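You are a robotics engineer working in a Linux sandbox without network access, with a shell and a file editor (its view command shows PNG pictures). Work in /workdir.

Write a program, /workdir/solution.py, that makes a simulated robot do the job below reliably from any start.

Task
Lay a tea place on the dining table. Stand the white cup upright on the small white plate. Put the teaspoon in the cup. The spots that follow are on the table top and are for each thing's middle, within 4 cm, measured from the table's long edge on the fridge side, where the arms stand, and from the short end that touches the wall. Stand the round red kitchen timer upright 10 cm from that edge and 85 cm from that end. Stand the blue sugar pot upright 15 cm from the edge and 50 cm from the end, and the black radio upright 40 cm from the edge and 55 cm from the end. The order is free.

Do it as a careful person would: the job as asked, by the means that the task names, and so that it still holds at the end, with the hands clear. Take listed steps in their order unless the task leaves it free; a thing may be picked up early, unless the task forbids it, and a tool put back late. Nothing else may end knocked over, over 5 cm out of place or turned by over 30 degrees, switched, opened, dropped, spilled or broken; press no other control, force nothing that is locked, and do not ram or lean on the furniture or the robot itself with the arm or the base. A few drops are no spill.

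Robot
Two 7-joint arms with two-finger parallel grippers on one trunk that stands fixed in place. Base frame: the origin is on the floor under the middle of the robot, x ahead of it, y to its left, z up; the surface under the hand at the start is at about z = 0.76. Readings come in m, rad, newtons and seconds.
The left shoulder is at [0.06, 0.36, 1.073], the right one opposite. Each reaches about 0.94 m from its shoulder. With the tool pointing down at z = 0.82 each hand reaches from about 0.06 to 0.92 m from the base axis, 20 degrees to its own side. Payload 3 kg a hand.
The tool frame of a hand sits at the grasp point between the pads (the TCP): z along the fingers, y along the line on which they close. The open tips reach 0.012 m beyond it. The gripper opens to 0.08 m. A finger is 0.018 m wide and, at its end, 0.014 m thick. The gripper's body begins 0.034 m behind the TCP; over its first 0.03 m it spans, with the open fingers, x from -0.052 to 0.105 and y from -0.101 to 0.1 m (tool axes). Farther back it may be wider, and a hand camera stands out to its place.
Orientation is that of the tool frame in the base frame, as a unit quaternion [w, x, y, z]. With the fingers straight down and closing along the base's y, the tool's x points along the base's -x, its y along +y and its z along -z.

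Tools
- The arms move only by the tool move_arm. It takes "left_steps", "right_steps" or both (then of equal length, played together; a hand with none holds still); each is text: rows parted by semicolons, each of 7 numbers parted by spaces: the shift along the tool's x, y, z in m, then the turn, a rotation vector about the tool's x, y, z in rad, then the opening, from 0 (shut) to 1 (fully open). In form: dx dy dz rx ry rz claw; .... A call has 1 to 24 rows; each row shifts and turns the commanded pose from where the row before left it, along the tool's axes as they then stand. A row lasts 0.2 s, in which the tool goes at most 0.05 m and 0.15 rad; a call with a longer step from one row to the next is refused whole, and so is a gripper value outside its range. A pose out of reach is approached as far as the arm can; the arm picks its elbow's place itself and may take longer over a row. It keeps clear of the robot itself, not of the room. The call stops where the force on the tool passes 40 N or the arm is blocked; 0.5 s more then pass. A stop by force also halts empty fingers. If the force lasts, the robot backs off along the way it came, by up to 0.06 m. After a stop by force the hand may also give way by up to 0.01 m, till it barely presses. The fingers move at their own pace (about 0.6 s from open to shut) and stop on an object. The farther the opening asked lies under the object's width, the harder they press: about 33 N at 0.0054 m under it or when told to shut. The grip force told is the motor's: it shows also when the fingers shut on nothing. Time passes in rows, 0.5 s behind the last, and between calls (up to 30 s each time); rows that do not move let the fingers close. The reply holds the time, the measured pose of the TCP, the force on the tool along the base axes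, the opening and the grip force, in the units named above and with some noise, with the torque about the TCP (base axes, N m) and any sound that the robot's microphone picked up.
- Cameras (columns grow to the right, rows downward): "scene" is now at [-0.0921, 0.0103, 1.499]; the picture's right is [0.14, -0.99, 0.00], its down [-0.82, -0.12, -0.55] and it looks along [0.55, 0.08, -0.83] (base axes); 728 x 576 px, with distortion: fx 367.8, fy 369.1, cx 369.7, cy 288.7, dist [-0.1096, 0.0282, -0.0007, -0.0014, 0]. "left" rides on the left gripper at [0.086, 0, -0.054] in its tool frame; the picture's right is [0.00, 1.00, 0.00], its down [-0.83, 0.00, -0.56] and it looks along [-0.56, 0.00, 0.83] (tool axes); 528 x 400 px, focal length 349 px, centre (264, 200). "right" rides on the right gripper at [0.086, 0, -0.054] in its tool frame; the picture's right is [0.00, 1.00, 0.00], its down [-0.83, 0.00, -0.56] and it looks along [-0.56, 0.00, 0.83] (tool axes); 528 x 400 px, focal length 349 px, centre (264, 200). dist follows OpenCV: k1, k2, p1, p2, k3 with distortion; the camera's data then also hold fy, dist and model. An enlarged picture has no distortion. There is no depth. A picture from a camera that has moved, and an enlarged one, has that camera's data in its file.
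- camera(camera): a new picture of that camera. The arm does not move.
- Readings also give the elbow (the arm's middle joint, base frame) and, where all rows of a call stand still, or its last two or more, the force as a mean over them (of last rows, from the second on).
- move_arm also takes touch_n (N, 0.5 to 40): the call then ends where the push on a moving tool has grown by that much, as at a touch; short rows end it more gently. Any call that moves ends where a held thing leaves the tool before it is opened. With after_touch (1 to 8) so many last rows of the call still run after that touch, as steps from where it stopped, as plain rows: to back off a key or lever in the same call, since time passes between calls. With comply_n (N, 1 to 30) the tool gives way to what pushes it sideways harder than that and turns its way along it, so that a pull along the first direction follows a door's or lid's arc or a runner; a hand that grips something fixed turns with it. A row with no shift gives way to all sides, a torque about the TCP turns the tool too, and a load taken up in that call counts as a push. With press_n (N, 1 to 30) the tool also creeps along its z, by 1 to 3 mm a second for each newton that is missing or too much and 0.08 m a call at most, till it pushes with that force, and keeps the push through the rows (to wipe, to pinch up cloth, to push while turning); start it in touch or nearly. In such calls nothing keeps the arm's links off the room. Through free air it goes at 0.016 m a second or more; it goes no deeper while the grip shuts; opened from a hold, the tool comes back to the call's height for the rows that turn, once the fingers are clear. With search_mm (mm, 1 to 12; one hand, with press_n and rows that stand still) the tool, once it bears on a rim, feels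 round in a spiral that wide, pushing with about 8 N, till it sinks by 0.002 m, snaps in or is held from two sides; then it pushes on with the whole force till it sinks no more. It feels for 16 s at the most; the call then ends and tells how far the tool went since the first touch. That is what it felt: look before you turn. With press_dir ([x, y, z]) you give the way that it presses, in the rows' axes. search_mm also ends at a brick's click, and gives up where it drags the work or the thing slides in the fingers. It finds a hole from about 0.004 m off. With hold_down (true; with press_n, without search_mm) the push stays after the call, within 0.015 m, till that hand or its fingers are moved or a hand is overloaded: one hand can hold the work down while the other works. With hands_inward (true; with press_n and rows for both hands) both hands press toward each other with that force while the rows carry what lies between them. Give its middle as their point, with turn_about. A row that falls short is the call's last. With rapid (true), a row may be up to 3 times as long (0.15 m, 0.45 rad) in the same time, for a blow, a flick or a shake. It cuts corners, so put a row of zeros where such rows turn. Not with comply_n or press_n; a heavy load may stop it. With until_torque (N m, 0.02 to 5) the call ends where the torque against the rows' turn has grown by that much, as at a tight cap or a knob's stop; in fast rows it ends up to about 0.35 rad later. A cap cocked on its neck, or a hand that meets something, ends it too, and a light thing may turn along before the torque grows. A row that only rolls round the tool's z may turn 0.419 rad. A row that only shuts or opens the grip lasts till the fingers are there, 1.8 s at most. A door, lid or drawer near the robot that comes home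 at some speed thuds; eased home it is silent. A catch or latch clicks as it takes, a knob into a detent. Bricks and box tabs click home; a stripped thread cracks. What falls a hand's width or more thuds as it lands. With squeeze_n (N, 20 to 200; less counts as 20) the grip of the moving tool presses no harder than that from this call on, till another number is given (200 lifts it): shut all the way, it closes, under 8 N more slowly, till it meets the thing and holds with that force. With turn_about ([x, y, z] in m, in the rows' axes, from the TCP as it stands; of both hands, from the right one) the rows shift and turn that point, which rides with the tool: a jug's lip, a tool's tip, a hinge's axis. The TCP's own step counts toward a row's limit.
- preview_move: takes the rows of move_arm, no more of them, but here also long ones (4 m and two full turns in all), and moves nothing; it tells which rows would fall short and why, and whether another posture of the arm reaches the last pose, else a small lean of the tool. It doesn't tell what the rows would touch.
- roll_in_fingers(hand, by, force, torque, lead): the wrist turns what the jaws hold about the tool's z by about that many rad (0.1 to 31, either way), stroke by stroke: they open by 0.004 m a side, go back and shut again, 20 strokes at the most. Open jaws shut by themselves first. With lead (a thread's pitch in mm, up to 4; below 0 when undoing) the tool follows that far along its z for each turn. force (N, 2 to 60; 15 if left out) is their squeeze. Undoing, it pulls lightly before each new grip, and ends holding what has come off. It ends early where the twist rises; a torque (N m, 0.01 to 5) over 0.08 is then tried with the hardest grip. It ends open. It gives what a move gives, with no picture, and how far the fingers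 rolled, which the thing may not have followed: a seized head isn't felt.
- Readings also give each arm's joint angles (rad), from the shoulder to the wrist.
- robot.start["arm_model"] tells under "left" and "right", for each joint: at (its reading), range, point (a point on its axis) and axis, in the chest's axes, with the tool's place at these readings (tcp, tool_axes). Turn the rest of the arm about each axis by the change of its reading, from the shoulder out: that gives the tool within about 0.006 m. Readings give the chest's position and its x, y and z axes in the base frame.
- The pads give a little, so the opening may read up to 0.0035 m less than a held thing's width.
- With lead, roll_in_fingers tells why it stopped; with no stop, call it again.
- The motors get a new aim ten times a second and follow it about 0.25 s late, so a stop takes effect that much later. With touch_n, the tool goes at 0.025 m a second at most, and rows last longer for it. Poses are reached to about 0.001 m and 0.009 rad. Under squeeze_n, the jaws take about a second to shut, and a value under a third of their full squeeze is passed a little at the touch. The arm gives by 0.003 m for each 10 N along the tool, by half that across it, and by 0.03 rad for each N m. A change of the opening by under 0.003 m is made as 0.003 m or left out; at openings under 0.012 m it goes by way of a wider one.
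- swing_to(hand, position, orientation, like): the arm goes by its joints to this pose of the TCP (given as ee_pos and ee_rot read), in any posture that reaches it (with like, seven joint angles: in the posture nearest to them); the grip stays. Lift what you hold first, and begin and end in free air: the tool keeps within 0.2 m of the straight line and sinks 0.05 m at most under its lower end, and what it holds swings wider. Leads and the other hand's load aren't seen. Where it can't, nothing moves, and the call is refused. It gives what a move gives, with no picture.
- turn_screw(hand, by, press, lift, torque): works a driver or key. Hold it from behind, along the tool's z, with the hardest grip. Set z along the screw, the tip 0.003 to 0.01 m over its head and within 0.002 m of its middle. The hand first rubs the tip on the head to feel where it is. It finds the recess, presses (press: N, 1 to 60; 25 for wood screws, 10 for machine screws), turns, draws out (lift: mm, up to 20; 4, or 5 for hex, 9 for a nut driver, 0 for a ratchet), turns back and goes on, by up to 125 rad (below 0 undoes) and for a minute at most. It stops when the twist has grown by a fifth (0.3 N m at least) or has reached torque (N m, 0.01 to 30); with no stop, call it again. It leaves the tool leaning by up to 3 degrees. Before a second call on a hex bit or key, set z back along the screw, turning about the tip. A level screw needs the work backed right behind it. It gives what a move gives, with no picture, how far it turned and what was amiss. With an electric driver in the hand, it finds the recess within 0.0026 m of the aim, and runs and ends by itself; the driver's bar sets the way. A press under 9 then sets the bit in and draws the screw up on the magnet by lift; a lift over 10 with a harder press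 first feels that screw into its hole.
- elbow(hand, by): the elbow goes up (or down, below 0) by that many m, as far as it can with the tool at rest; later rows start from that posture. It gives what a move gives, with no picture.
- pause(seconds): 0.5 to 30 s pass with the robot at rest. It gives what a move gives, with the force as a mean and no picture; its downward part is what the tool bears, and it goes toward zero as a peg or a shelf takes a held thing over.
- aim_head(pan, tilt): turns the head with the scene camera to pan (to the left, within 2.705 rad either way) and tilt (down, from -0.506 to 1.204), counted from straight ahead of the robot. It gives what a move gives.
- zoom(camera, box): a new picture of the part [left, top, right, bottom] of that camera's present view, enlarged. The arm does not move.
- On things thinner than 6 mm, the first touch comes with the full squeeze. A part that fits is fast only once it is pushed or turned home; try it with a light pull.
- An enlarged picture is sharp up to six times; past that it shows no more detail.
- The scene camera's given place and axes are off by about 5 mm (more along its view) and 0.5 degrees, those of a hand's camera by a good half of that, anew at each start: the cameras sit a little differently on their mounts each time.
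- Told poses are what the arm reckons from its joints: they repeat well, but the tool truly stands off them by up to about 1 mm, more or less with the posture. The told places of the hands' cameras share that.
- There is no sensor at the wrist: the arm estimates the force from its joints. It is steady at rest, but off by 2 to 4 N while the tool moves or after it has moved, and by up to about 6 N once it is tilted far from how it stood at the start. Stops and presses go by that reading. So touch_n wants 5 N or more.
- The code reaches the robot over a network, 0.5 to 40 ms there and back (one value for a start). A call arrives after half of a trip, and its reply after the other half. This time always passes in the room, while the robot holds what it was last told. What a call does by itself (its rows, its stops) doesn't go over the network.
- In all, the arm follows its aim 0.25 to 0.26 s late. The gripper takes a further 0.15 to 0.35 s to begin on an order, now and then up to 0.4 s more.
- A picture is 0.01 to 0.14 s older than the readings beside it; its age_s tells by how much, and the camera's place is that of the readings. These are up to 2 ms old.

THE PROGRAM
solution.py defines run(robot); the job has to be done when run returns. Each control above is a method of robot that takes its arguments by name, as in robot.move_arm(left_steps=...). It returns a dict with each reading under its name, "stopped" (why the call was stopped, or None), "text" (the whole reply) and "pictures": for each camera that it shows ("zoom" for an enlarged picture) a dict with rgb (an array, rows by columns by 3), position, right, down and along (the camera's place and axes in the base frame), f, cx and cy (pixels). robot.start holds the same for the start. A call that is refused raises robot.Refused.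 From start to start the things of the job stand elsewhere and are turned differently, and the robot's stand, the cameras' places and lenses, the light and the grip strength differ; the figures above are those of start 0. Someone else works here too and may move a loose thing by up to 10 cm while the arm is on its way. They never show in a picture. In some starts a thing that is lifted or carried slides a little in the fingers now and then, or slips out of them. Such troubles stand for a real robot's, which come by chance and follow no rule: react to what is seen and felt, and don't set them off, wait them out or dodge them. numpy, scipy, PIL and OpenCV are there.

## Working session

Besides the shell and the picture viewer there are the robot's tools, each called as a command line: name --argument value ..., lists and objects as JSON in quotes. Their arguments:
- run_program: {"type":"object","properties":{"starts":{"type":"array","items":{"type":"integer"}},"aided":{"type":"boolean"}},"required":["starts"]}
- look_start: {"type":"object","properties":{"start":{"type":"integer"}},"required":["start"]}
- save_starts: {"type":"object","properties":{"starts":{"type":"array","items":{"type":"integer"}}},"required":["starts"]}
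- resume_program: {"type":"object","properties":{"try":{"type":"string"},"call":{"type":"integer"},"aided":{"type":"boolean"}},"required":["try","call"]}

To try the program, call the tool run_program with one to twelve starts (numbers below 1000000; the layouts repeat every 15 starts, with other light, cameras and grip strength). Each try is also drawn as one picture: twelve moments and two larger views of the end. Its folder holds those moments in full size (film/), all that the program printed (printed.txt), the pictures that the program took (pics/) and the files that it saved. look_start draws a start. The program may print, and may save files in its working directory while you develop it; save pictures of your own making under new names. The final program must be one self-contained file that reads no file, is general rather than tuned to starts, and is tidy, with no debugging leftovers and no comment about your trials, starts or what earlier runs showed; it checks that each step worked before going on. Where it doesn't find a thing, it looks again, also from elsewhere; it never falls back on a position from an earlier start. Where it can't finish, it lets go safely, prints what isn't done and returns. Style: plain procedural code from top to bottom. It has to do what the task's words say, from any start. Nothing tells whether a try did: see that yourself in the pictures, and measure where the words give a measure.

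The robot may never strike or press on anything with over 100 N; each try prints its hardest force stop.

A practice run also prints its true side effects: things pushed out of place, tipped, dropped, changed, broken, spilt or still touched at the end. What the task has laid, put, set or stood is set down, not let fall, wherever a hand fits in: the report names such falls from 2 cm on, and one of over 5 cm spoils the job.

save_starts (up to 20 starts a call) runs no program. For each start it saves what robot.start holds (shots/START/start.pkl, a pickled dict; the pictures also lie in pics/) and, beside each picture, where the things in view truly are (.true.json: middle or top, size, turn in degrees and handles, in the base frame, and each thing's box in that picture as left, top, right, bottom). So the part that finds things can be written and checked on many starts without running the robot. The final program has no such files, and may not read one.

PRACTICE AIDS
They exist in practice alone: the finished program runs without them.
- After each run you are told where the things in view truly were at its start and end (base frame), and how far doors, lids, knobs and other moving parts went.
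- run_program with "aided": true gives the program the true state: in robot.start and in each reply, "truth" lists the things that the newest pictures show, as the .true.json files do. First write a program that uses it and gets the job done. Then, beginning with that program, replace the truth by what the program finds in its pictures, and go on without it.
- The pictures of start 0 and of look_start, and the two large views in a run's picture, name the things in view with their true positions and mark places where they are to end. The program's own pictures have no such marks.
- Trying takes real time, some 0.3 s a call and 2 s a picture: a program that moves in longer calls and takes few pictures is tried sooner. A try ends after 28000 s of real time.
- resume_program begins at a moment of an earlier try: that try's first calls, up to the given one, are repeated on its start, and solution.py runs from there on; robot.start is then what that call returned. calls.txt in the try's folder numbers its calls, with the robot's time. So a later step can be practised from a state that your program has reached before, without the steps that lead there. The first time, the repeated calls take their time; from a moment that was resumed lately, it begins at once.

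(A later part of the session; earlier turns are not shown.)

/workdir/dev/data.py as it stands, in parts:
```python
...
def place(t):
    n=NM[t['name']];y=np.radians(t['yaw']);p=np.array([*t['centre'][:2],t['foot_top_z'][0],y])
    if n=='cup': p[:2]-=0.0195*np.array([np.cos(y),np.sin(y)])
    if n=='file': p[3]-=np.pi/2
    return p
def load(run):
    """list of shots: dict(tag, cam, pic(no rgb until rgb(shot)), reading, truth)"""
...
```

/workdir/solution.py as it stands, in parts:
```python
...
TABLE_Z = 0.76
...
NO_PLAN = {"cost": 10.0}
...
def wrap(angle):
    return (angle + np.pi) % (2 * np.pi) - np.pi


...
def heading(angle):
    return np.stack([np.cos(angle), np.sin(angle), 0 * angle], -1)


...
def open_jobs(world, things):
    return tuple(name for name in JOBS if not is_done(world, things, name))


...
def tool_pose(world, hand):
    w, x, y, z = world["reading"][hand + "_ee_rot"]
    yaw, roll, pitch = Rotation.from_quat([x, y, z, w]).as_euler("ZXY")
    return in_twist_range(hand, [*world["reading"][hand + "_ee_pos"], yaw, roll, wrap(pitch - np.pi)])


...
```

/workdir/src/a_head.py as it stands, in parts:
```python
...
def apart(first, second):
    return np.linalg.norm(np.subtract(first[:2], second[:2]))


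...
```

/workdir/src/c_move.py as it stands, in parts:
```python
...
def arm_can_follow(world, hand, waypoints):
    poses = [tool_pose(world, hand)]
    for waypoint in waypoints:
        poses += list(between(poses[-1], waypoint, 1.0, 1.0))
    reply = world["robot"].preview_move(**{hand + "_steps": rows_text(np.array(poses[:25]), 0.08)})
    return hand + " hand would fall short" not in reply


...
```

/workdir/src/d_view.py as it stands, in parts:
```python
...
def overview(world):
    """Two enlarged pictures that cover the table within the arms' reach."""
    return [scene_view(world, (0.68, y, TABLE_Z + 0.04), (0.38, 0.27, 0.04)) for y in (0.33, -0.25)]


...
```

```bash
cd /workdir; python - <<'EOF'
def sub(f,a,b):
    s=open(f).read(); assert s.count(a)==1,(f,a,s.count(a)); open(f,'w').write(s.replace(a,b))
sub('src/d_view.py','''(0.68, y, TABLE_Z + 0.04), (0.38, 0.27, 0.04)) for y in (0.33, -0.25)]''','''(0.68, y, TABLE_Z + 0.07), (0.38, 0.33, 0.07)) for y in (0.3, -0.24)]''')
EOF
cat > src/dev_wrap.py <<'EOF'

import time as _time, pickle as _pickle, traceback as _tb
np.set_printoptions(precision=3,suppress=True,linewidth=200)
_NM={'tea cup':'cup','dessert plate':'plate','teaspoon':'spoon','kitchen timer':'timer','sugar pot':'pot','radio':'radio','recipe file':'file'}
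_T={};_OUT=[];_STACK=[];_L=[None];_STATES=[]
def _say(*a): _OUT.append('%6.1f '%_L[0].clock+'  '*len(_STACK)+' '.join(str(x) for x in a))
class Logger:
    def __init__(s,r): s.r=r;s.start=r.start;s.Refused=r.Refused;s.log=[];s.clock=0;s.npic=0;s.rec('start',{},r.start)
    def rec(s,n,kw,r):
        if not isinstance(r,dict): s.log.append((n,kw,'/'.join(_STACK),{'text':r}));return
        d={k:v for k,v in r.items() if k!='pictures'};s.clock=r.get('clock',s.clock)
        d['pictures']={c:{k:v for k,v in p.items() if k!='rgb'} for c,p in (r.get('pictures') or {}).items()}
        s.log.append((n,kw,'/'.join(_STACK),d))
        for t in r.get('truth') or []:
            if t['name'] in _NM:
                m=_NM[t['name']];y=np.radians(t['yaw']);p=np.array([*t['centre'][:2],t['foot_top_z'][0],y])
                if m=='cup': p[:3]-=0.0195*heading(y)
                if m=='file': p[3]-=np.pi/2
                _T[m]=(p,t)
        if r.get('stopped'): _say('#%d STOP'%(len(s.log)-1),r['stopped'][:110])
    def __getattr__(s,n):
        def f(**kw):
            try: r=getattr(s.r,n)(**kw)
            except s.Refused as e: _say('REFUSED',n,str(e)[:200]);raise
            s.rec(n,kw,r);return r
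        return f
def _err(name,place):
    if name not in _T: return ''
    p,t=_T[name];d=place[:4]-p
    return 'err %.0f %.0f mm'%(d[0]*1e3,d[1]*1e3)+(' %.0f deg'%np.degrees(wrap(d[3])) if name in('cup','radio','spoon','file') else '')+(' TILT %s'%t['tilt'] if t['tilt']>4 else '')
def _wrap(fn,show=None,pre=None):
    f=globals()[fn]
    def g(*a,**k):
        if pre: pre(*a,**k)
        _STACK.append(fn);t=_time.process_time()
        try: r=f(*a,**k)
        finally: _STACK.pop()
        if show:
            s=show(r,*a,**k)
            if s is not None: _say(fn,s,'(%.0fs)'%(_time.process_time()-t) if _time.process_time()-t>3 else '')
        return r
    globals()[fn]=g
def _hand(world,h): r=world['reading'];return '%s F%s gap %s grip %s'%(r[h+'_ee_pos'],r[h+'_force'],r[h+'_finger_gap'],r[h+'_grasp_force'])
def _state(world,things,plan=None):
    _STATES.append((len(_L[0].log)-1,{k:v for k,v in world.items() if k not in('robot','scene','reading')},dict(things),plan and dict(plan)))
    _STATES[-1]=_pickle.loads(_pickle.dumps(_STATES[-1]))
_wrap('fit_nearby',lambda r,v,n,th:'#%d %s %.2f %s d=%.0f %s'%(len(_L[0].log)-1,n,r[0],r[1],1e3*apart(r[1],th[n]),_err(n,r[1])))
_wrap('fit_in_place',lambda r,v,n,th:'#%d %s %.2f'%(len(_L[0].log)-1,n,r[0]))
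_wrap('fit_anywhere',lambda r,v,n,*a:'%s %.2f %s %s'%(n,r[0],r[1],_err(n,r[1])))
_wrap('turn_fit',lambda r,v,n,*a:'%s %.2f %s'%(n,r[0],r[1]) if n=='stirrer' else None)
_wrap('find_table',lambda r,*a:str(r))
_wrap('mount_errors',lambda r,*a:'')
_wrap('has_moved',lambda r,th,v,n:n+' MOVED' if r else None)
_wrap('confirm',lambda r,th,v,n:None if r else n+' UNSURE')
_wrap('sits_well',lambda r,w,th,p,v:'%s %s'%(r,_T.get(p['name'],(0,{}))[1].get('foot_top_z')))
_wrap('scan',lambda r,w,th,p:'%d views'%len(r) if len(p) else None)
_wrap('search',lambda r,w,th,v,n:'%s unseen %s'%(n,w['unseen']))
_wrap('survey',lambda r,w,th:'open %s'%(open_jobs(w,th),),lambda w,th:_state(w,th))
_wrap('take_bearings',lambda r,*a:str(r))
_wrap('travel',lambda r,*a:None if r else 'FAILED')
_wrap('park',lambda r,*a:None if r else 'FAILED')
_wrap('arm_can_follow',lambda r,*a:None if r else 'NO')
_wrap('raise_elbow')
_wrap('choose',lambda r,*a:'NO PLAN' if r is NO_PLAN else 'PLAN %s %s cost %.2f pick %s put %s rise %.3f'%(r['name'],r['hand'],r['cost'],r['pick'],r['put'],r['carry'][0][2]-r['pick'][2]),lambda w,th:_state(w,th))
_wrap('reach_for',lambda r,w,th,p:'%s %s'%(r,_hand(w,p['hand'])),lambda w,th,p:_state(w,th,p))
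_wrap('carry',lambda r,w,th,p:'%s %s'%(r,_hand(w,p['hand'])),lambda w,th,p:_state(w,th,p))
_wrap('lower',lambda r,w,p:'%s dz %.0f %s'%(r,1e3*(tool_pose(w,p['hand'])[2]-p['put'][2]),_hand(w,p['hand'])))
_wrap('put_back',lambda r,w,th,p:'PUT BACK')
_wrap('let_go',lambda r,w,p:_hand(w,p['hand']))
_main=run
def run(robot):
    L=_L[0]=Logger(robot)
    try: _main(L)
    except Exception: _OUT.append(_tb.format_exc());print(_OUT[-1][-600:])
    finally:
        _pickle.dump(L.log,open('log.pkl','wb'));_pickle.dump(_STATES,open('states.pkl','wb'));open('out.txt','w').write('\n'.join(_OUT)+'\n')
        t='\n'.join(_OUT);print('moves',t.count('PLAN ')-t.count('NO PLAN '),'scans',t.count(' views'),'moved',t.count('MOVED'),'back',t.count('PUT BACK'),'cpu %.0f'%_time.process_time())
EOF
cp solution.py dev/solution_old_aided.py
cat src/[a-h]_*.py src/dev_wrap.py > solution.py; python -c "import solution"; python -m pyflakes solution.py 2>&1 | head; grep -n "preview_move" -A2 runs/007_start18/calls.txt | head -3 | cut -c1-300; python - <<'EOF'
import pickle
L=pickle.load(open('/workdir/runs/007_start18/log.pkl','rb'))
print([ (n,r) for n,k,t,r in L if n=='preview_move'][:1])
EOF
```

```text
python3.13: No module named pyflakes
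32:32 42.9 s preview_move
33-33 47.9 s move_arm
34-34 48.6 s move_arm
[('preview_move', {'stopped': None, 'text': 'every row is in reach', 'every row is in reach': '', 'truth': [{'name': 'tea cup', 'centre': [0.467, -0.288, 0.795], 'size': [0.103, 0.064, 0.07], 'yaw': -48.0, 'tilt': 0, 'foot_top_z': [0.76, 0.83], 'handles': [[0.496, -0.321, 0.8]]}, {'name': 'dessert plate', 'centre': [0.374, -0.05, 0.772], 'size': [0.15, 0.15, 0.024], 'yaw': 162.0, 'tilt': 0, 'foot_top_z': [0.76, 0.784]}, {'name': 'teaspoon', 'centre': [0.54, -0.01, 0.764], 'size': [0.141, 0.029, 0.007], 'yaw': -65.0, 'tilt': 0, 'foot_top_z': [0.76, 0.767]}, {'name': 'kitchen timer', 'centre': [0.528, 0.283, 0.777], 'size': [0.062, 0.062, 0.034], 'yaw': -179.0, 'tilt': 0, 'foot_top_z': [0.76, 0.794]}, {'name': 'dining table', 'top': [0.665, -0.255, 0.76], 'size': [1.79, 0.705], 'yaw': 90.0}, {'name': 'sugar pot', 'centre': [0.374, 0.298, 0.803], 'size': [0.136, 0.132, 0.085], 'yaw': 17.0, 'tilt': 0, 'foot_top_z': [0.76, 0.845]}, {'name': 'radio', 'centre': [0.865, -0.209, 0.856], 'size': [0.26, 0.086, 0.192], 'yaw': 3.0, 'tilt': 0, 'foot_top_z': [0.76, 0.952], 'handles': [[0.865, -0.209, 0.944]]}, {'name': 'recipe file', 'centre': [0.45, 0.47, 0.915], 'size': [0.08, 0.22, 0.31], 'yaw': 98.0, 'tilt': 0, 'foot_top_z': [0.76, 1.07]}], 'pictures': {}})]
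```

```bash
cd /workdir; python - <<'EOF'
import pickle,glob
for f in sorted(glob.glob('/workdir/runs/*/log.pkl')):
    L=pickle.load(open(f,'rb'))
    for n,k,t,r in L:
        if n=='preview_move' and r['text']!='every row is in reach': print(f,{a:b for a,b in r.items() if a!='truth'})
EOF
```

```text
Traceback (most recent call last):
  File "<stdin>", line 4, in <module>
ValueError: too many values to unpack (expected 4)
```

```bash
cd /workdir; python - <<'EOF'
import pickle,glob
for f in sorted(glob.glob('/workdir/runs/*/log.pkl')):
    L=pickle.load(open(f,'rb'))
    for e in L:
        n,r=e[0],e[-1]
        if n=='preview_move' and isinstance(r,dict) and r['text']!='every row is in reach': print(f,{a:b for a,b in r.items() if a!='truth'})
EOF
```

```text
(no output)
```

```bash
cd /workdir; grep -rn "fall short\|falls short" runs/*/printed.txt runs/*/out.txt runs/*/calls.txt | cut -c1-600 | head
```

```text
runs/003_start1/printed.txt:103:{'stopped': None, 'text': 'right hand would fall short: row 1 (row 1: the arm is stretched; short by 0.136 m and 0.0 rad; no clear posture reaches the last pose from here)', 'right hand would fall short': 'row 1 (row 1: the arm is stretched; short by 0.136 m and 0.0 rad; no clear posture reaches the last pose from here)', 'truth': [{'name': 'tea cup', 'centre': [0.437, -0.385, 0.795], 'size': [0.103, 0.064, 0.07], 'yaw': -113.0, 'tilt': 0, 'foot_top_z': [0.76, 0.83], 'handles': [[0.419, -0.426, 0.8]]}, {'name': 'dessert plate', 'centre': [0.426, -0.052, 0.772], 
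```

```bash
cd /workdir; sed -i 's/return hand + " hand would fall short" not in reply/return "fall short" not in reply["text"]/' src/c_move.py; cat src/[a-h]_*.py src/dev_wrap.py > solution.py
```

```text
(no output)
```

run_program --starts '[30,31]' --aided true

```text
start 30: the program ran to its end; ended at 275 s after 161 calls; force stops 0; side effects: none; picture: runs/008_start30/film.png
truly, at the start (base frame, m): tea cup middle [0.451, -0.373, 0.795], turned 161.0 degrees; dessert plate middle [0.638, -0.139, 0.772], turned 91.0 degrees; teaspoon middle [0.56, 0.189, 0.764], turned 90.0 degrees; kitchen timer middle [0.661, 0.421, 0.777], turned 178.0 degrees; dining table top [0.715, -0.205, 0.76], turned 90.0 degrees; sugar pot middle [0.43, 0.25, 0.803], turned -169.0 degrees; radio middle [0.84, -0.289, 0.856], turned 121.0 degrees; recipe file middle [0.5, 0.52, 0.915], turned 98.0 degrees; radio tuning knob middle [0.833, -0.178, 0.816], turned to 0.0 degrees (shut 0.0, open 270.0); dial middle [0.661, 0.421, 0.808], turned to 0.0 degrees (shut 0.0, open 355.0)
truly, at the end (base frame, m): tea cup middle [0.62, -0.134, 0.8], turned 160.0 degrees; dessert plate middle [0.638, -0.139, 0.772], turned 91.0 degrees; teaspoon middle [0.651, -0.152, 0.826], turned 135.0 degrees; kitchen timer middle [0.436, -0.141, 0.777], turned 148.0 degrees; dining table top [0.715, -0.205, 0.76], turned 90.0 degrees; sugar pot middle [0.484, 0.212, 0.803], turned -167.0 degrees; radio middle [0.733, 0.16, 0.856], turned 136.0 degrees; recipe file middle [0.5, 0.52, 0.915], turned 98.0 degrees
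truly, parts that move: radio tuning knob turns from 0 (shut) to 270 (open) degrees: 0 at the start, 0 to 0 on the way, 0 at the end; dial turns from 0 (shut) to 355 (open) degrees: 0 at the start, 0 to 0 on the way, 0 at the end
The tea place is laid.
moves 5 scans 2 moved 0 back 0 cpu 155

start 31: the program ran to its end; ended at 524 s after 280 calls; force stops 0; side effects: radio tipped; radio was dropped, not set down; radio was let fall 6 cm into its place; picture: runs/008_start31/film.png
truly, at the start (base frame, m): tea cup middle [0.437, -0.385, 0.795], turned -113.0 degrees; dessert plate middle [0.426, -0.052, 0.772], turned -10.0 degrees; teaspoon middle [0.715, 0.317, 0.764], turned -15.0 degrees; kitchen timer middle [0.65, 0.23, 0.777], turned 90.0 degrees; dining table top [0.715, -0.255, 0.76], turned 90.0 degrees; sugar pot middle [0.453, 0.237, 0.803], turned -9.0 degrees; radio middle [0.733, -0.207, 0.856], turned -100.0 degrees; recipe file middle [0.5, 0.47, 0.915], turned 98.0 degrees; dial middle [0.65, 0.23, 0.808], turned to 0.0 degrees (shut 0.0, open 355.0); radio tuning knob middle [0.665, -0.295, 0.816], turned to 0.0 degrees (shut 0.0, open 270.0); radio volume knob middle [0.673, -0.249, 0.816], turned to 0.0 degrees (shut 0.0, open 270.0)
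truly, at the end (base frame, m): tea cup middle [0.413, -0.065, 0.8], turned -132.0 degrees; dessert plate middle [0.426, -0.052, 0.772], turned -10.0 degrees; teaspoon middle [0.414, -0.038, 0.826], turned -45.0 degrees; kitchen timer middle [0.435, -0.192, 0.777], turned 91.0 degrees; dining table top [0.715, -0.255, 0.76], turned 90.0 degrees; sugar pot middle [0.485, 0.159, 0.803], turned -11.0 degrees; radio middle [0.86, 0.119, 0.803], turned -73.0 degrees; recipe file middle [0.5, 0.47, 0.915], turned 98.0 degrees
truly, parts that move: dial turns from 0 (shut) to 355 (open) degrees: 0 at the start, 0 to 0 on the way, 0 at the end; radio tuning knob turns from 0 (shut) to 270 (open) degrees: 0 at the start, 0 to 0 on the way, 0 at the end; radio volume knob turns from 0 (shut) to 270 (open) degrees: 0 at the start, 0 to 0 on the way, 0 at the end
Not done: radio
moves 8 scans 6 moved 0 back 0 cpu 368
```

```bash
cd /workdir; cat runs/008_start30/out.txt | cut -c1-190
```

```text
  35.9   scan 6 views 
  35.9   mount_errors  
  35.9   fit_anywhere file 0.53 [0.5   0.521 0.76  0.137] err -0 1 mm -0 deg (26s)
  35.9   find_table [0.331 0.709 0.76  0.005] 
  35.9     fit_anywhere radio 0.43 [ 0.841 -0.289  0.76   2.114] err 1 0 mm 0 deg (44s)
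  35.9     fit_anywhere plate 0.42 [ 0.639 -0.139  0.76   0.   ] err 1 -0 mm 
  35.9     fit_anywhere pot 0.52 [0.429 0.25  0.76  0.   ] err -1 -0 mm 
  35.9     fit_anywhere cup 0.51 [ 0.469 -0.38   0.76   2.793] err -0 -1 mm -1 deg 
  35.9     fit_anywhere timer 0.46 [0.66  0.421 0.76  0.   ] err -1 0 mm 
  35.9     fit_anywhere spoon 0.62 [0.56  0.189 0.76  1.571] err -0 -0 mm 0 deg (16s)
  35.9   search ['radio', 'plate', 'pot', 'cup', 'timer', 'spoon'] unseen [] (65s)
  35.9 take_bearings True (94s)
  35.9 choose PLAN timer left cost 1.34 pick [ 0.66   0.421  0.799 -0.262  0.     0.25 ] put [ 0.436 -0.14   0.799 -0.785  0.     0.25 ] rise 0.025 (7s)
  69.3   fit_nearby #28 timer 0.41 [0.66  0.421 0.76  0.   ] d=1 err -1 -0 mm 
  71.0   fit_in_place #30 timer 0.42 
  71.0     fit_nearby #30 timer 0.41 [0.661 0.421 0.76  0.   ] d=1 err 0 -0 mm 
  71.0     fit_in_place #30 timer 0.42 
  73.7   fit_in_place #34 timer 0.37 
  73.7     fit_nearby #34 radio 0.47 [ 0.841 -0.289  0.76   2.119] d=1 err 1 0 mm 0 deg 
  73.7     fit_in_place #34 radio 0.47 
  73.7     fit_nearby #34 plate 0.42 [ 0.639 -0.139  0.76   0.   ] d=0 err 1 -0 mm 
  73.7     fit_in_place #34 plate 0.42 
  73.7     fit_nearby #34 pot 0.49 [0.429 0.249 0.76  0.   ] d=1 err -1 -1 mm 
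  73.7     fit_in_place #34 pot 0.49 
  73.7     fit_nearby #34 cup 0.49 [ 0.469 -0.38   0.76   2.793] d=1 err -1 -1 mm -1 deg 
  73.7     fit_in_place #34 cup 0.49 
  73.7     fit_nearby #34 timer 0.33 [0.661 0.421 0.76  0.   ] d=1 err -0 -0 mm 
  73.7     fit_in_place #34 timer 0.33 
  73.7     fit_nearby #34 spoon 0.49 [0.56  0.188 0.76  1.571] d=1 err 0 -1 mm 0 deg 
  73.7     fit_in_place #34 spoon 0.49 
  73.7 reach_for True [0.6598, 0.4205, 0.7984] F[0.9, -1.5, 1.9] gap 0.08 grip 0.1 (3s)
  79.1   sits_well True [0.785, 0.82] 
  85.4     fit_nearby #41 plate 0.10 [ 0.627 -0.028  0.76   0.   ] d=112 err -11 111 mm 
  85.4     fit_in_place #41 plate 0.06 
  85.4     fit_nearby #41 cup 0.49 [ 0.469 -0.381  0.76   2.793] d=1 err -1 -2 mm -1 deg 
  85.4     fit_in_place #41 cup 0.49 
  85.4 carry True [0.4362, -0.1403, 0.8237] F[0.7, -0.5, -0.8] gap 0.0614 grip 39.7 
  88.8   #43 STOP stopped in row 7 (left hand): the force on the tool changed by as much as was asked; the commanded pose now li
  88.8 lower True dz 0 [0.4353, -0.1401, 0.799] F[-0.5, -0.8, -0.5] gap 0.0614 grip 39.9 
  91.5 let_go [0.4497, -0.1537, 0.8763] F[1.4, -0.6, 0.7] gap 0.08 grip 0.0 
  96.7     fit_nearby #49 file 0.53 [0.501 0.522 0.76  0.137] d=1 err 1 2 mm -0 deg 
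  96.7     fit_nearby #49 radio 0.47 [ 0.841 -0.289  0.76   2.119] d=1 err 1 0 mm 0 deg 
  96.7     fit_nearby #49 plate 0.42 [ 0.639 -0.139  0.76   0.   ] d=0 err 1 -0 mm 
  96.7     fit_nearby #49 pot 0.48 [0.429 0.25  0.76  0.   ] d=0 err -1 -0 mm 
  96.7     fit_nearby #49 cup 0.49 [ 0.469 -0.38   0.76   2.793] d=1 err -1 -1 mm -1 deg 
  96.7     fit_nearby #49 timer 0.44 [ 0.436 -0.142  0.76   5.76 ] d=2 err 0 -1 mm 
  96.7     fit_nearby #49 spoon 0.49 [0.56  0.188 0.76  1.571] d=1 err 0 -1 mm 0 deg 
  96.7 survey open ('pot', 'radio', 'cup', 'spoon') 
  96.7 choose PLAN cup right cost 0.38 pick [ 0.469 -0.38   0.808 -0.349  0.     0.   ] put [ 0.639 -0.139  0.813 -0.349  0.     0.   ] rise 0.045 
 103.3   fit_nearby #53 cup 0.49 [ 0.469 -0.38   0.76   2.793] d=0 err -1 -1 mm -1 deg 
 105.4   fit_in_place #55 cup 0.49 
 105.4     fit_nearby #55 cup 0.50 [ 0.468 -0.38   0.76   2.793] d=1 err -1 -0 mm -1 deg 
 105.4     fit_in_place #55 cup 0.49 
 108.0   fit_in_place #59 cup 0.37 
 108.0     fit_nearby #59 radio 0.48 [ 0.841 -0.289  0.76   2.119] d=0 err 1 0 mm 0 deg 
 108.0     fit_in_place #59 radio 0.48 
 108.0     fit_nearby #59 plate 0.40 [ 0.639 -0.139  0.76   0.   ] d=0 err 1 -0 mm 
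 108.0     fit_in_place #59 plate 0.40 
 108.0     fit_nearby #59 pot 0.51 [0.429 0.25  0.76  0.   ] d=0 err -1 -0 mm 
 108.0     fit_in_place #59 pot 0.51 
 108.0     fit_nearby #59 cup 0.28 [ 0.468 -0.379  0.76   2.793] d=2 err -2 0 mm -1 deg 
 108.0     fit_in_place #59 cup 0.28 
 108.0     fit_nearby #59 timer 0.44 [ 0.436 -0.142  0.76   5.76 ] d=0 err 0 -1 mm 
 108.0     fit_in_place #59 timer 0.44 
 108.0     fit_nearby #59 spoon 0.50 [0.56  0.188 0.76  1.571] d=0 err 0 -1 mm 0 deg 
 108.0     fit_in_place #59 spoon 0.50 
 108.0 reach_for True [0.4695, -0.3802, 0.808] F[-0.7, 0.0, 0.0] gap 0.08 grip 0.0 (4s)
 113.9   sits_well True [0.804, 0.875] 
 117.7     fit_nearby #65 radio 0.11 [ 0.827 -0.301  0.76   2.065] d=19 err -13 -12 mm -3 deg 
 117.7     fit_in_place #65 radio 0.08 
 117.7     fit_nearby #65 plate 0.51 [ 0.638 -0.139  0.76   0.   ] d=1 err 0 -0 mm 
 117.7     fit_in_place #65 plate 0.51 
 117.7     fit_nearby #65 timer 0.45 [ 0.436 -0.142  0.76   5.76 ] d=0 err 0 -1 mm 
 117.7     fit_in_place #65 timer 0.45 
 117.7 carry True [0.6385, -0.1399, 0.8541] F[-0.3, 1.1, -1.1] gap 0.0634 grip 40.3 
 122.1   #67 STOP stopped in row 7 (right hand): the force on the tool changed by as much as was asked; the commanded pose now l
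 122.1 lower True dz 0 [0.6395, -0.1405, 0.8133] F[-1.0, -0.5, -1.1] gap 0.0634 grip 40.0 
 124.7 let_go [0.6391, -0.1402, 0.8933] F[-0.6, 1.1, -0.3] gap 0.08 grip 0.0 
 129.8     fit_nearby #73 file 0.54 [0.501 0.522 0.76  0.137] d=0 err 1 2 mm -0 deg 
 129.8     fit_nearby #73 radio 0.48 [ 0.841 -0.289  0.76   2.119] d=1 err 1 0 mm 0 deg 
 129.8     fit_nearby #73 plate 0.44 [ 0.639 -0.139  0.76   0.   ] d=0 err 1 -0 mm 
 129.8     fit_nearby #73 pot 0.48 [0.429 0.25  0.76  0.   ] d=0 err -1 -0 mm 
 129.8     fit_nearby #73 cup 0.47 [ 0.639 -0.141  0.765  2.793] d=2 err 1 -1 mm 0 deg 
 129.8     fit_nearby #73 timer 0.45 [ 0.436 -0.142  0.76   5.76 ] d=0 err 0 -1 mm 
 129.8     fit_nearby #73 spoon 0.49 [0.56  0.188 0.76  1.571] d=0 err 0 -1 mm 0 deg 
 129.8 survey open ('pot', 'radio', 'spoon') 
 129.8 choose PLAN spoon left cost 0.87 pick [ 0.56   0.133  0.775 -1.571  0.     0.6  ] put [ 0.66  -0.162  0.892 -0.785  0.    -0.571] rise 0.025 
 137.7   fit_nearby #77 spoon 0.53 [0.559 0.188 0.76  1.571] d=1 err -1 -1 mm 0 deg 
 140.7   fit_in_place #79 spoon 0.38 
 140.7     fit_nearby #79 spoon 0.38 [0.559 0.187 0.76  1.571] d=1 err -1 -2 mm 0 deg 
 140.7     fit_in_place #79 spoon 0.38 
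 142.4   fit_in_place #83 spoon 0.41 
 142.4     fit_nearby #83 radio 0.47 [ 0.841 -0.289  0.76   2.125] d=1 err 1 -0 mm 1 deg 
 142.4     fit_in_place #83 radio 0.47 
 142.4     fit_nearby #83 plate 0.43 [ 0.639 -0.139  0.76   0.   ] d=0 err 1 -0 mm 
 142.4     fit_in_place #83 plate 0.43 
 142.4     fit_nearby #83 pot 0.47 [0.429 0.249 0.76  0.   ] d=1 err -1 -1 mm 
 142.4     fit_in_place #83 pot 0.47 
 142.4     fit_nearby #83 cup 0.47 [ 0.639 -0.141  0.765  2.793] d=0 err 1 -1 mm 0 deg 
 142.4     fit_in_place #83 cup 0.47 
 142.4     fit_nearby #83 timer 0.45 [ 0.436 -0.142  0.76   5.76 ] d=0 err 0 -1 mm 
 142.4     fit_in_place #83 timer 0.45 
 142.4     fit_nearby #83 spoon 0.49 [0.559 0.187 0.76  1.571] d=1 err -1 -2 mm 0 deg 
 142.4     fit_in_place #83 spoon 0.49 
 142.4 reach_for True [0.559, 0.1336, 0.7754] F[1.1, -3.8, 2.7] gap 0.0298 grip 0.0 (3s)
 151.6     fit_nearby #88 radio 0.18 [ 0.838 -0.288  0.76   2.114] d=3 err -2 1 mm 0 deg 
 151.6     fit_in_place #88 radio 0.19 
 151.6     fit_nearby #88 plate 0.50 [ 0.638 -0.139  0.76   0.   ] d=1 err 0 -0 mm 
 151.6     fit_in_place #88 plate 0.50 
 151.6     fit_nearby #88 cup 0.42 [ 0.638 -0.141  0.765  2.793] d=1 err -1 -0 mm 0 deg 
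 151.6     fit_in_place #88 cup 0.42 
 151.6     fit_nearby #88 timer 0.46 [ 0.436 -0.142  0.76   5.76 ] d=0 err 0 -1 mm 
 151.6     fit_in_place #88 timer 0.46 
 151.6   sits_well True [0.86, 0.994] 
 151.6 carry True [0.6592, -0.1626, 0.9829] F[-0.4, 0.1, 0.2] gap 0.0102 grip 40.0 
 157.7 lower True dz 1 [0.6596, -0.162, 0.8925] F[1.8, -1.5, -0.5] gap 0.0102 grip 40.1 
 160.2 let_go [0.6295, -0.1319, 0.9597] F[1.3, -0.2, -0.4] gap 0.0302 grip 0.0 
 164.6     fit_nearby #96 file 0.53 [0.501 0.522 0.76  0.137] d=0 err 1 2 mm -0 deg 
 164.6     fit_nearby #96 radio 0.47 [ 0.841 -0.289  0.76   2.125] d=1 err 1 -0 mm 1 deg 
 164.6     fit_nearby #96 plate 0.43 [ 0.639 -0.139  0.76   0.   ] d=0 err 1 -0 mm 
 164.6     fit_nearby #96 pot 0.49 [0.429 0.25  0.76  0.   ] d=0 err -1 -0 mm 
 164.6     fit_nearby #96 cup 0.42 [ 0.638 -0.141  0.765  2.793] d=1 err 0 -0 mm 0 deg 
 164.6     fit_nearby #96 timer 0.44 [ 0.436 -0.142  0.76   5.76 ] d=0 err 0 -1 mm 
 196.0   scan 6 views 
 196.0     fit_anywhere spoon 0.27 [ 0.726 -0.791  0.76   1.446] err 75 -639 mm -52 deg TILT 54 (19s)
 196.0     turn_fit stirrer 0.34 [ 0.64  -0.142  0.765  5.515] 
 196.0   search ['spoon'] unseen [] (19s)
 196.0 survey open ('pot', 'radio') (21s)
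 196.0 choose PLAN pot right cost 0.01 pick [0.373 0.282 0.824 1.047 0.    0.   ] put [0.428 0.242 0.824 1.047 0.    0.   ] rise 0.025 
 222.2   fit_nearby #117 pot 0.36 [0.431 0.249 0.76  0.   ] d=2 err 1 -1 mm 
 224.0   fit_in_place #119 pot 0.39 
 224.0     fit_nearby #119 pot 0.39 [0.431 0.249 0.76  0.   ] d=0 err 1 -1 mm 
 224.0     fit_in_place #119 pot 0.39 
 226.4   fit_in_place #123 pot 0.35 
 226.4     fit_nearby #123 radio 0.21 [ 0.748 -0.281  0.76   1.953] d=93 err -92 8 mm -9 deg 
 226.4     fit_in_place #123 radio 0.16 
 226.4     fit_nearby #123 plate 0.06 [ 0.626 -0.152  0.76   0.   ] d=18 err -12 -13 mm 
 226.4     fit_in_place #123 plate 0.06 
 226.4     fit_nearby #123 pot 0.31 [0.431 0.248 0.76  0.   ] d=1 err 1 -2 mm 
 226.4     fit_in_place #123 pot 0.31 
 226.4     fit_nearby #123 cup 0.08 [ 0.613 -0.167  0.765  2.793] d=36 err -26 -26 mm 0 deg 
 226.4     fit_in_place #123 cup 0.08 
 226.4     fit_nearby #123 timer 0.13 [ 0.38  -0.246  0.76   5.76 ] d=118 err -56 -105 mm 
 226.4     fit_in_place #123 timer 0.10 
 226.4 reach_for True [0.3748, 0.2813, 0.8241] F[0.2, -1.2, 0.1] gap 0.04 grip 0.1 
 230.9   sits_well True [0.778, 0.87] 
 232.2 carry True [0.4275, 0.2428, 0.8497] F[-0.5, 1.6, -4.4] gap 0.0072 grip 40.1 
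 234.9   #131 STOP stopped in row 7 (right hand): the force on the tool changed by as much as was asked; the commanded pose now l
 234.9 lower True dz 3 [0.428, 0.2405, 0.8269] F[0.4, 2.1, -3.1] gap 0.0072 grip 40.3 
 237.4 let_go [0.4277, 0.2402, 0.9064] F[-0.9, -0.1, 0.3] gap 0.0402 grip 0.2 
 242.1     fit_nearby #137 file 0.53 [0.501 0.522 0.76  0.137] d=0 err 1 2 mm -0 deg 
 242.1     fit_nearby #137 radio 0.47 [ 0.841 -0.289  0.76   2.119] d=1 err 1 0 mm 0 deg 
 242.1     fit_nearby #137 plate 0.43 [ 0.639 -0.139  0.76   0.   ] d=1 err 1 0 mm 
 242.1     fit_nearby #137 pot 0.50 [0.483 0.211 0.76  0.   ] d=1 err -1 -1 mm 
 242.1     fit_nearby #137 cup 0.43 [ 0.639 -0.141  0.765  2.793] d=1 err 1 -0 mm 0 deg 
 242.1     fit_nearby #137 timer 0.44 [ 0.436 -0.142  0.76   5.76 ] d=0 err 0 -1 mm 
 242.1     fit_in_place #137 stirrer 0.42 
 242.1 survey open ('radio',) 
 242.1 choose PLAN radio right cost 1.34 pick [ 0.841 -0.289  0.948 -1.022  0.45   0.   ] put [ 0.734  0.161  0.948 -0.761  0.45   0.   ] rise 0.025 
 247.4   fit_nearby #141 radio 0.42 [ 0.839 -0.289  0.76   2.114] d=2 err -1 0 mm 0 deg 
 249.9   fit_in_place #143 radio 0.31 
 249.9     fit_nearby #143 radio 0.31 [ 0.838 -0.287  0.76   2.119] d=3 err -2 2 mm 0 deg 
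 249.9     fit_in_place #143 radio 0.31 
 252.3   fit_in_place #147 radio 0.30 
 252.3     fit_nearby #147 radio 0.42 [ 0.839 -0.289  0.76   2.125] d=1 err -1 -0 mm 1 deg 
 252.3     fit_in_place #147 radio 0.42 
 252.3     fit_nearby #147 plate 0.42 [ 0.639 -0.139  0.76   0.   ] d=1 err 1 -0 mm 
 252.3     fit_in_place #147 plate 0.42 
 252.3     fit_nearby #147 pot 0.51 [0.483 0.211 0.76  0.   ] d=0 err -1 -1 mm 
 252.3     fit_in_place #147 pot 0.51 
 252.3     fit_nearby #147 cup 0.41 [ 0.639 -0.141  0.765  2.793] d=0 err 1 -0 mm 0 deg 
 252.3     fit_in_place #147 cup 0.41 
 252.3     fit_nearby #147 timer 0.44 [ 0.436 -0.142  0.76   5.76 ] d=0 err 0 -1 mm 
 252.3     fit_in_place #147 timer 0.44 
 252.3 reach_for True [0.8391, -0.2887, 0.9476] F[-1.5, 1.9, 0.4] gap 0.0402 grip 0.0 (4s)
 262.9     fit_nearby #152 pot 0.44 [0.483 0.211 0.76  0.   ] d=0 err -1 -1 mm 
 262.9     fit_in_place #152 pot 0.44 
 262.9 carry True [0.7346, 0.1606, 0.9721] F[-2.4, 0.8, -11.1] gap 0.0115 grip 40.0 
 265.7   #154 STOP stopped in row 6 (right hand): the force on the tool changed by as much as was asked; the commanded pose now l
 266.8   #155 STOP stopped in row 3 (right hand): the force on the tool changed by as much as was asked; the commanded pose now l
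 266.8 lower True dz 4 [0.7344, 0.1615, 0.952] F[0.0, -0.2, -7.5] gap 0.0115 grip 39.8 
 270.2 let_go [0.7101, 0.1358, 1.0234] F[-0.3, 1.2, -0.7] gap 0.0397 grip 0.1 
 275.1     fit_nearby #161 file 0.53 [0.501 0.522 0.76  0.137] d=0 err 1 2 mm -0 deg 
 275.1     fit_nearby #161 radio 0.49 [0.733 0.161 0.76  2.381] d=1 err -0 1 mm 0 deg 
 275.1     fit_nearby #161 plate 0.43 [ 0.639 -0.139  0.76   0.   ] d=1 err 1 -0 mm 
 275.1     fit_nearby #161 pot 0.50 [0.483 0.211 0.76  0.   ] d=0 err -1 -1 mm 
 275.1     fit_nearby #161 cup 0.43 [ 0.639 -0.141  0.765  2.793] d=1 err 1 -1 mm 0 deg 
 275.1     fit_nearby #161 timer 0.44 [ 0.436 -0.142  0.76   5.76 ] d=0 err 0 -1 mm 
 275.1     fit_in_place #161 stirrer 0.35 
 275.1 survey open () 
 275.1 choose NO PLAN 
```

```bash
cd /workdir; grep -v "fit_nearby\|fit_in_place" runs/008_start31/out.txt | cut -c1-190
```

```text
  37.3   scan 6 views 
  37.3   mount_errors  
  37.3   fit_anywhere file 0.54 [0.5   0.47  0.76  0.143] err 0 0 mm 0 deg (26s)
  37.3   find_table [0.332 0.659 0.76  0.003] 
  37.3     fit_anywhere radio 0.24 [ 0.731 -0.206  0.76   4.547] err -2 1 mm 1 deg (41s)
  37.3     fit_anywhere plate 0.52 [ 0.426 -0.051  0.76   0.   ] err -0 1 mm 
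  37.3     fit_anywhere pot 0.46 [0.452 0.237 0.76  0.   ] err -1 -0 mm 
  37.3     fit_anywhere cup 0.55 [ 0.444 -0.367  0.76   4.328] err -1 0 mm 1 deg 
  37.3     fit_anywhere timer 0.44 [0.649 0.23  0.76  0.   ] err -1 -0 mm 
  37.3     fit_anywhere spoon 0.51 [0.715 0.316 0.76  6.029] err -0 -1 mm 0 deg (17s)
  37.3   search ['radio', 'plate', 'pot', 'cup', 'timer', 'spoon'] unseen [] (62s)
  37.3 take_bearings True (91s)
  37.3 choose PLAN timer left cost 0.13 pick [ 0.649  0.23   0.792 -1.047  0.     0.   ] put [ 0.435 -0.191  0.792 -1.047  0.     0.   ] rise 0.025 (5s)
  74.5 reach_for True [0.6489, 0.2304, 0.7918] F[-0.2, -0.2, 0.5] gap 0.0799 grip 0.1 (3s)
  80.0   sits_well True [0.785, 0.82] 
  85.8 carry True [0.4348, -0.1911, 0.8167] F[-0.1, -0.5, -1.5] gap 0.0614 grip 26.8 
  90.0   #43 STOP stopped in row 7 (left hand): the force on the tool changed by as much as was asked; the commanded pose now li
  90.0 lower True dz -0 [0.4346, -0.1909, 0.7919] F[0.5, -0.1, -1.6] gap 0.0614 grip 26.9 
  92.4 let_go [0.4344, -0.1905, 0.8724] F[0.6, -0.7, -1.2] gap 0.0799 grip 0.1 
  96.9 survey open ('pot', 'radio', 'cup', 'spoon') 
  96.9 choose PLAN radio right cost 1.03 pick [ 0.731 -0.206  0.947  1.393 -0.3    0.   ] put [ 0.734  0.11   0.947  2.179 -0.3    0.   ] rise 0.025 (3s)
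 110.5 reach_for True [0.7308, -0.2068, 0.9469] F[-1.9, -2.0, 1.4] gap 0.0401 grip 0.0 (4s)
 118.4   #62 STOP stopped in row 11 (right hand): the held thing left the tool; the commanded pose is now the measured one
 118.4 carry False [0.7332, 0.0458, 0.9724] F[-1.2, -0.7, 1.2] gap 0.0 grip 21.2 
 120.7 let_go [0.7117, 0.0362, 1.0479] F[0.0, -1.0, 0.0] gap 0.0 grip 21.2 
 124.2   confirm radio UNSURE 
 155.8   scan 6 views 
 155.8     fit_anywhere radio 0.29 [ 0.733 -0.001  0.76   5.043] err -1 1 mm -0 deg (42s)
 155.8   search ['radio'] unseen [] (42s)
 155.8 survey open ('pot', 'radio', 'cup', 'spoon') (44s)
 155.8 choose PLAN pot right cost 0.01 pick [0.395 0.269 0.824 1.047 0.    0.   ] put [0.427 0.192 0.824 1.047 0.    0.   ] rise 0.025 
 197.6 reach_for True [0.3958, 0.2686, 0.8245] F[-2.3, -0.1, 0.5] gap 0.0396 grip 0.2 (3s)
 202.6   sits_well True [0.777, 0.869] 
 205.0 carry True [0.4277, 0.193, 0.8501] F[1.2, 0.8, -4.3] gap 0.0048 grip 27.0 
 209.2   #104 STOP stopped in row 7 (right hand): the force on the tool changed by as much as was asked; the commanded pose now l
 209.2 lower True dz 3 [0.4342, 0.1896, 0.827] F[-0.6, -0.6, -2.9] gap 0.0048 grip 27.4 
 211.7 let_go [0.4339, 0.1896, 0.9071] F[-1.8, -0.2, -0.5] gap 0.0398 grip 0.1 
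 216.8 survey open ('radio', 'cup', 'spoon') 
 216.8 choose PLAN cup right cost 0.44 pick [ 0.443 -0.366  0.808  1.187  0.     0.   ] put [ 0.426 -0.051  0.813  1.187  0.     0.   ] rise 0.045 
 228.2 reach_for True [0.4428, -0.3678, 0.8079] F[-2.0, -2.1, 0.3] gap 0.0797 grip 0.0 (4s)
 234.5   #122 STOP stopped in row 4 (right hand): the held thing left the tool; the commanded pose is now the measured one
 234.5 carry False [0.4428, -0.3674, 0.8539] F[-1.4, 2.3, 1.4] gap 0.0326 grip 0.0 
 236.5 let_go [0.4429, -0.3679, 0.9333] F[0.0, -0.5, 1.7] gap 0.0 grip 21.4 
 240.3 survey open ('radio', 'cup', 'spoon') 
 240.3 choose PLAN cup right cost 0.40 pick [ 0.448 -0.36   0.808  0.979  0.     0.   ] put [ 0.426 -0.051  0.813  0.979  0.     0.   ] rise 0.045 
 251.4 reach_for True [0.4472, -0.3604, 0.8085] F[-2.2, -0.9, 1.7] gap 0.0799 grip 0.0 (4s)
 257.1   sits_well True [0.804, 0.875] 
 258.6   #142 STOP stopped in row 5 (right hand): the held thing left the tool; the commanded pose is now the measured one
 258.6 carry False [0.5097, -0.2801, 0.8529] F[-0.6, -0.9, 1.0] gap 0.0434 grip 0.0 
 260.7 let_go [0.5102, -0.2802, 0.9335] F[-2.0, -0.8, 1.6] gap 0.0 grip 21.1 
 264.6   confirm cup UNSURE 
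 296.4   scan 6 views 
 296.4     fit_anywhere cup 0.55 [ 0.48  -0.325  0.76   3.979] err -1 -0 mm 1 deg 
 296.4   search ['cup'] unseen [] 
 296.4 survey open ('radio', 'cup', 'spoon') (5s)
 296.4 choose PLAN cup right cost 0.47 pick [ 0.48  -0.325  0.808  0.838  0.     0.   ] put [ 0.426 -0.051  0.813  0.838  0.     0.   ] rise 0.045 
 307.2 reach_for True [0.4792, -0.3245, 0.8086] F[0.8, 1.0, 0.2] gap 0.0799 grip 0.1 (4s)
 313.1   sits_well True [0.803, 0.875] 
 317.1 carry True [0.4248, -0.0512, 0.8526] F[-0.7, -1.3, -3.4] gap 0.0636 grip 27.3 
 320.3   #182 STOP stopped in row 7 (right hand): the force on the tool changed by as much as was asked; the commanded pose now l
 320.3 lower True dz 0 [0.4259, -0.0514, 0.8131] F[-1.0, -1.8, -1.0] gap 0.0634 grip 26.4 
 323.0 let_go [0.4255, -0.051, 0.8927] F[-2.6, -0.8, 0.5] gap 0.0799 grip 0.2 
 327.0 survey open ('radio', 'spoon') 
 327.0 choose PLAN spoon left cost 1.74 pick [ 0.662  0.33   0.772 -0.254  0.     0.   ] put [ 0.402 -0.028  0.891 -0.778  0.     1.171] rise 0.025 
 337.3 reach_for True [0.662, 0.3302, 0.7727] F[1.5, -0.1, 0.3] gap 0.0298 grip 0.1 (4s)
 347.1   sits_well True [0.859, 0.996] 
 347.1 carry True [0.4029, -0.0283, 0.9797] F[-0.9, 3.1, -1.5] gap 0.0108 grip 27.1 
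 352.6 lower True dz 0 [0.4015, -0.0285, 0.8909] F[-0.8, 0.6, 1.5] gap 0.0106 grip 27.4 
 355.0 let_go [0.4342, -0.0606, 0.9104] F[-2.3, 0.5, 0.1] gap 0.0295 grip 0.0 
 391.3   scan 6 views 
 391.3     fit_anywhere spoon 0.24 [ 0.721 -0.785  0.76   1.416] err 307 -747 mm 126 deg TILT 54 (18s)
 391.3     turn_fit stirrer 0.34 [ 0.423 -0.051  0.764  8.587] 
 391.3   search ['spoon'] unseen [] (18s)
 391.3 survey open ('radio',) (20s)
 391.3 choose PLAN radio left cost 0.45 pick [ 0.733 -0.001  0.946 -1.24   0.     0.   ] put [ 0.734  0.11   0.946 -1.24   0.     0.   ] rise 0.025 
 419.5 reach_for True [0.7316, -0.0012, 0.9464] F[0.3, -0.3, -0.1] gap 0.0401 grip 0.1 (4s)
 425.6   #240 STOP stopped in row 5 (left hand): the held thing left the tool; the commanded pose is now the measured one
 425.6 carry False [0.7333, 0.1085, 0.9728] F[-1.0, -0.4, 0.0] gap 0.0 grip 20.8 
 427.9 let_go [0.733, 0.1088, 1.0523] F[1.5, 1.1, -1.1] gap 0.0 grip 20.6 
 432.2   confirm radio UNSURE 
 463.6   scan 6 views 
 463.6     fit_anywhere radio 0.17 [0.81  0.107 0.76  4.913] err -50 -12 mm -6 deg TILT 90 (49s)
 523.7     scan 8 views 
 523.7     fit_anywhere radio 0.14 [0.891 0.426 0.76  1.582] err 31 307 mm 164 deg TILT 90 (94s)
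 523.7   search ['radio'] unseen ['radio'] (144s)
 523.7 survey open ('radio',) (146s)
 523.7 choose NO PLAN 
```

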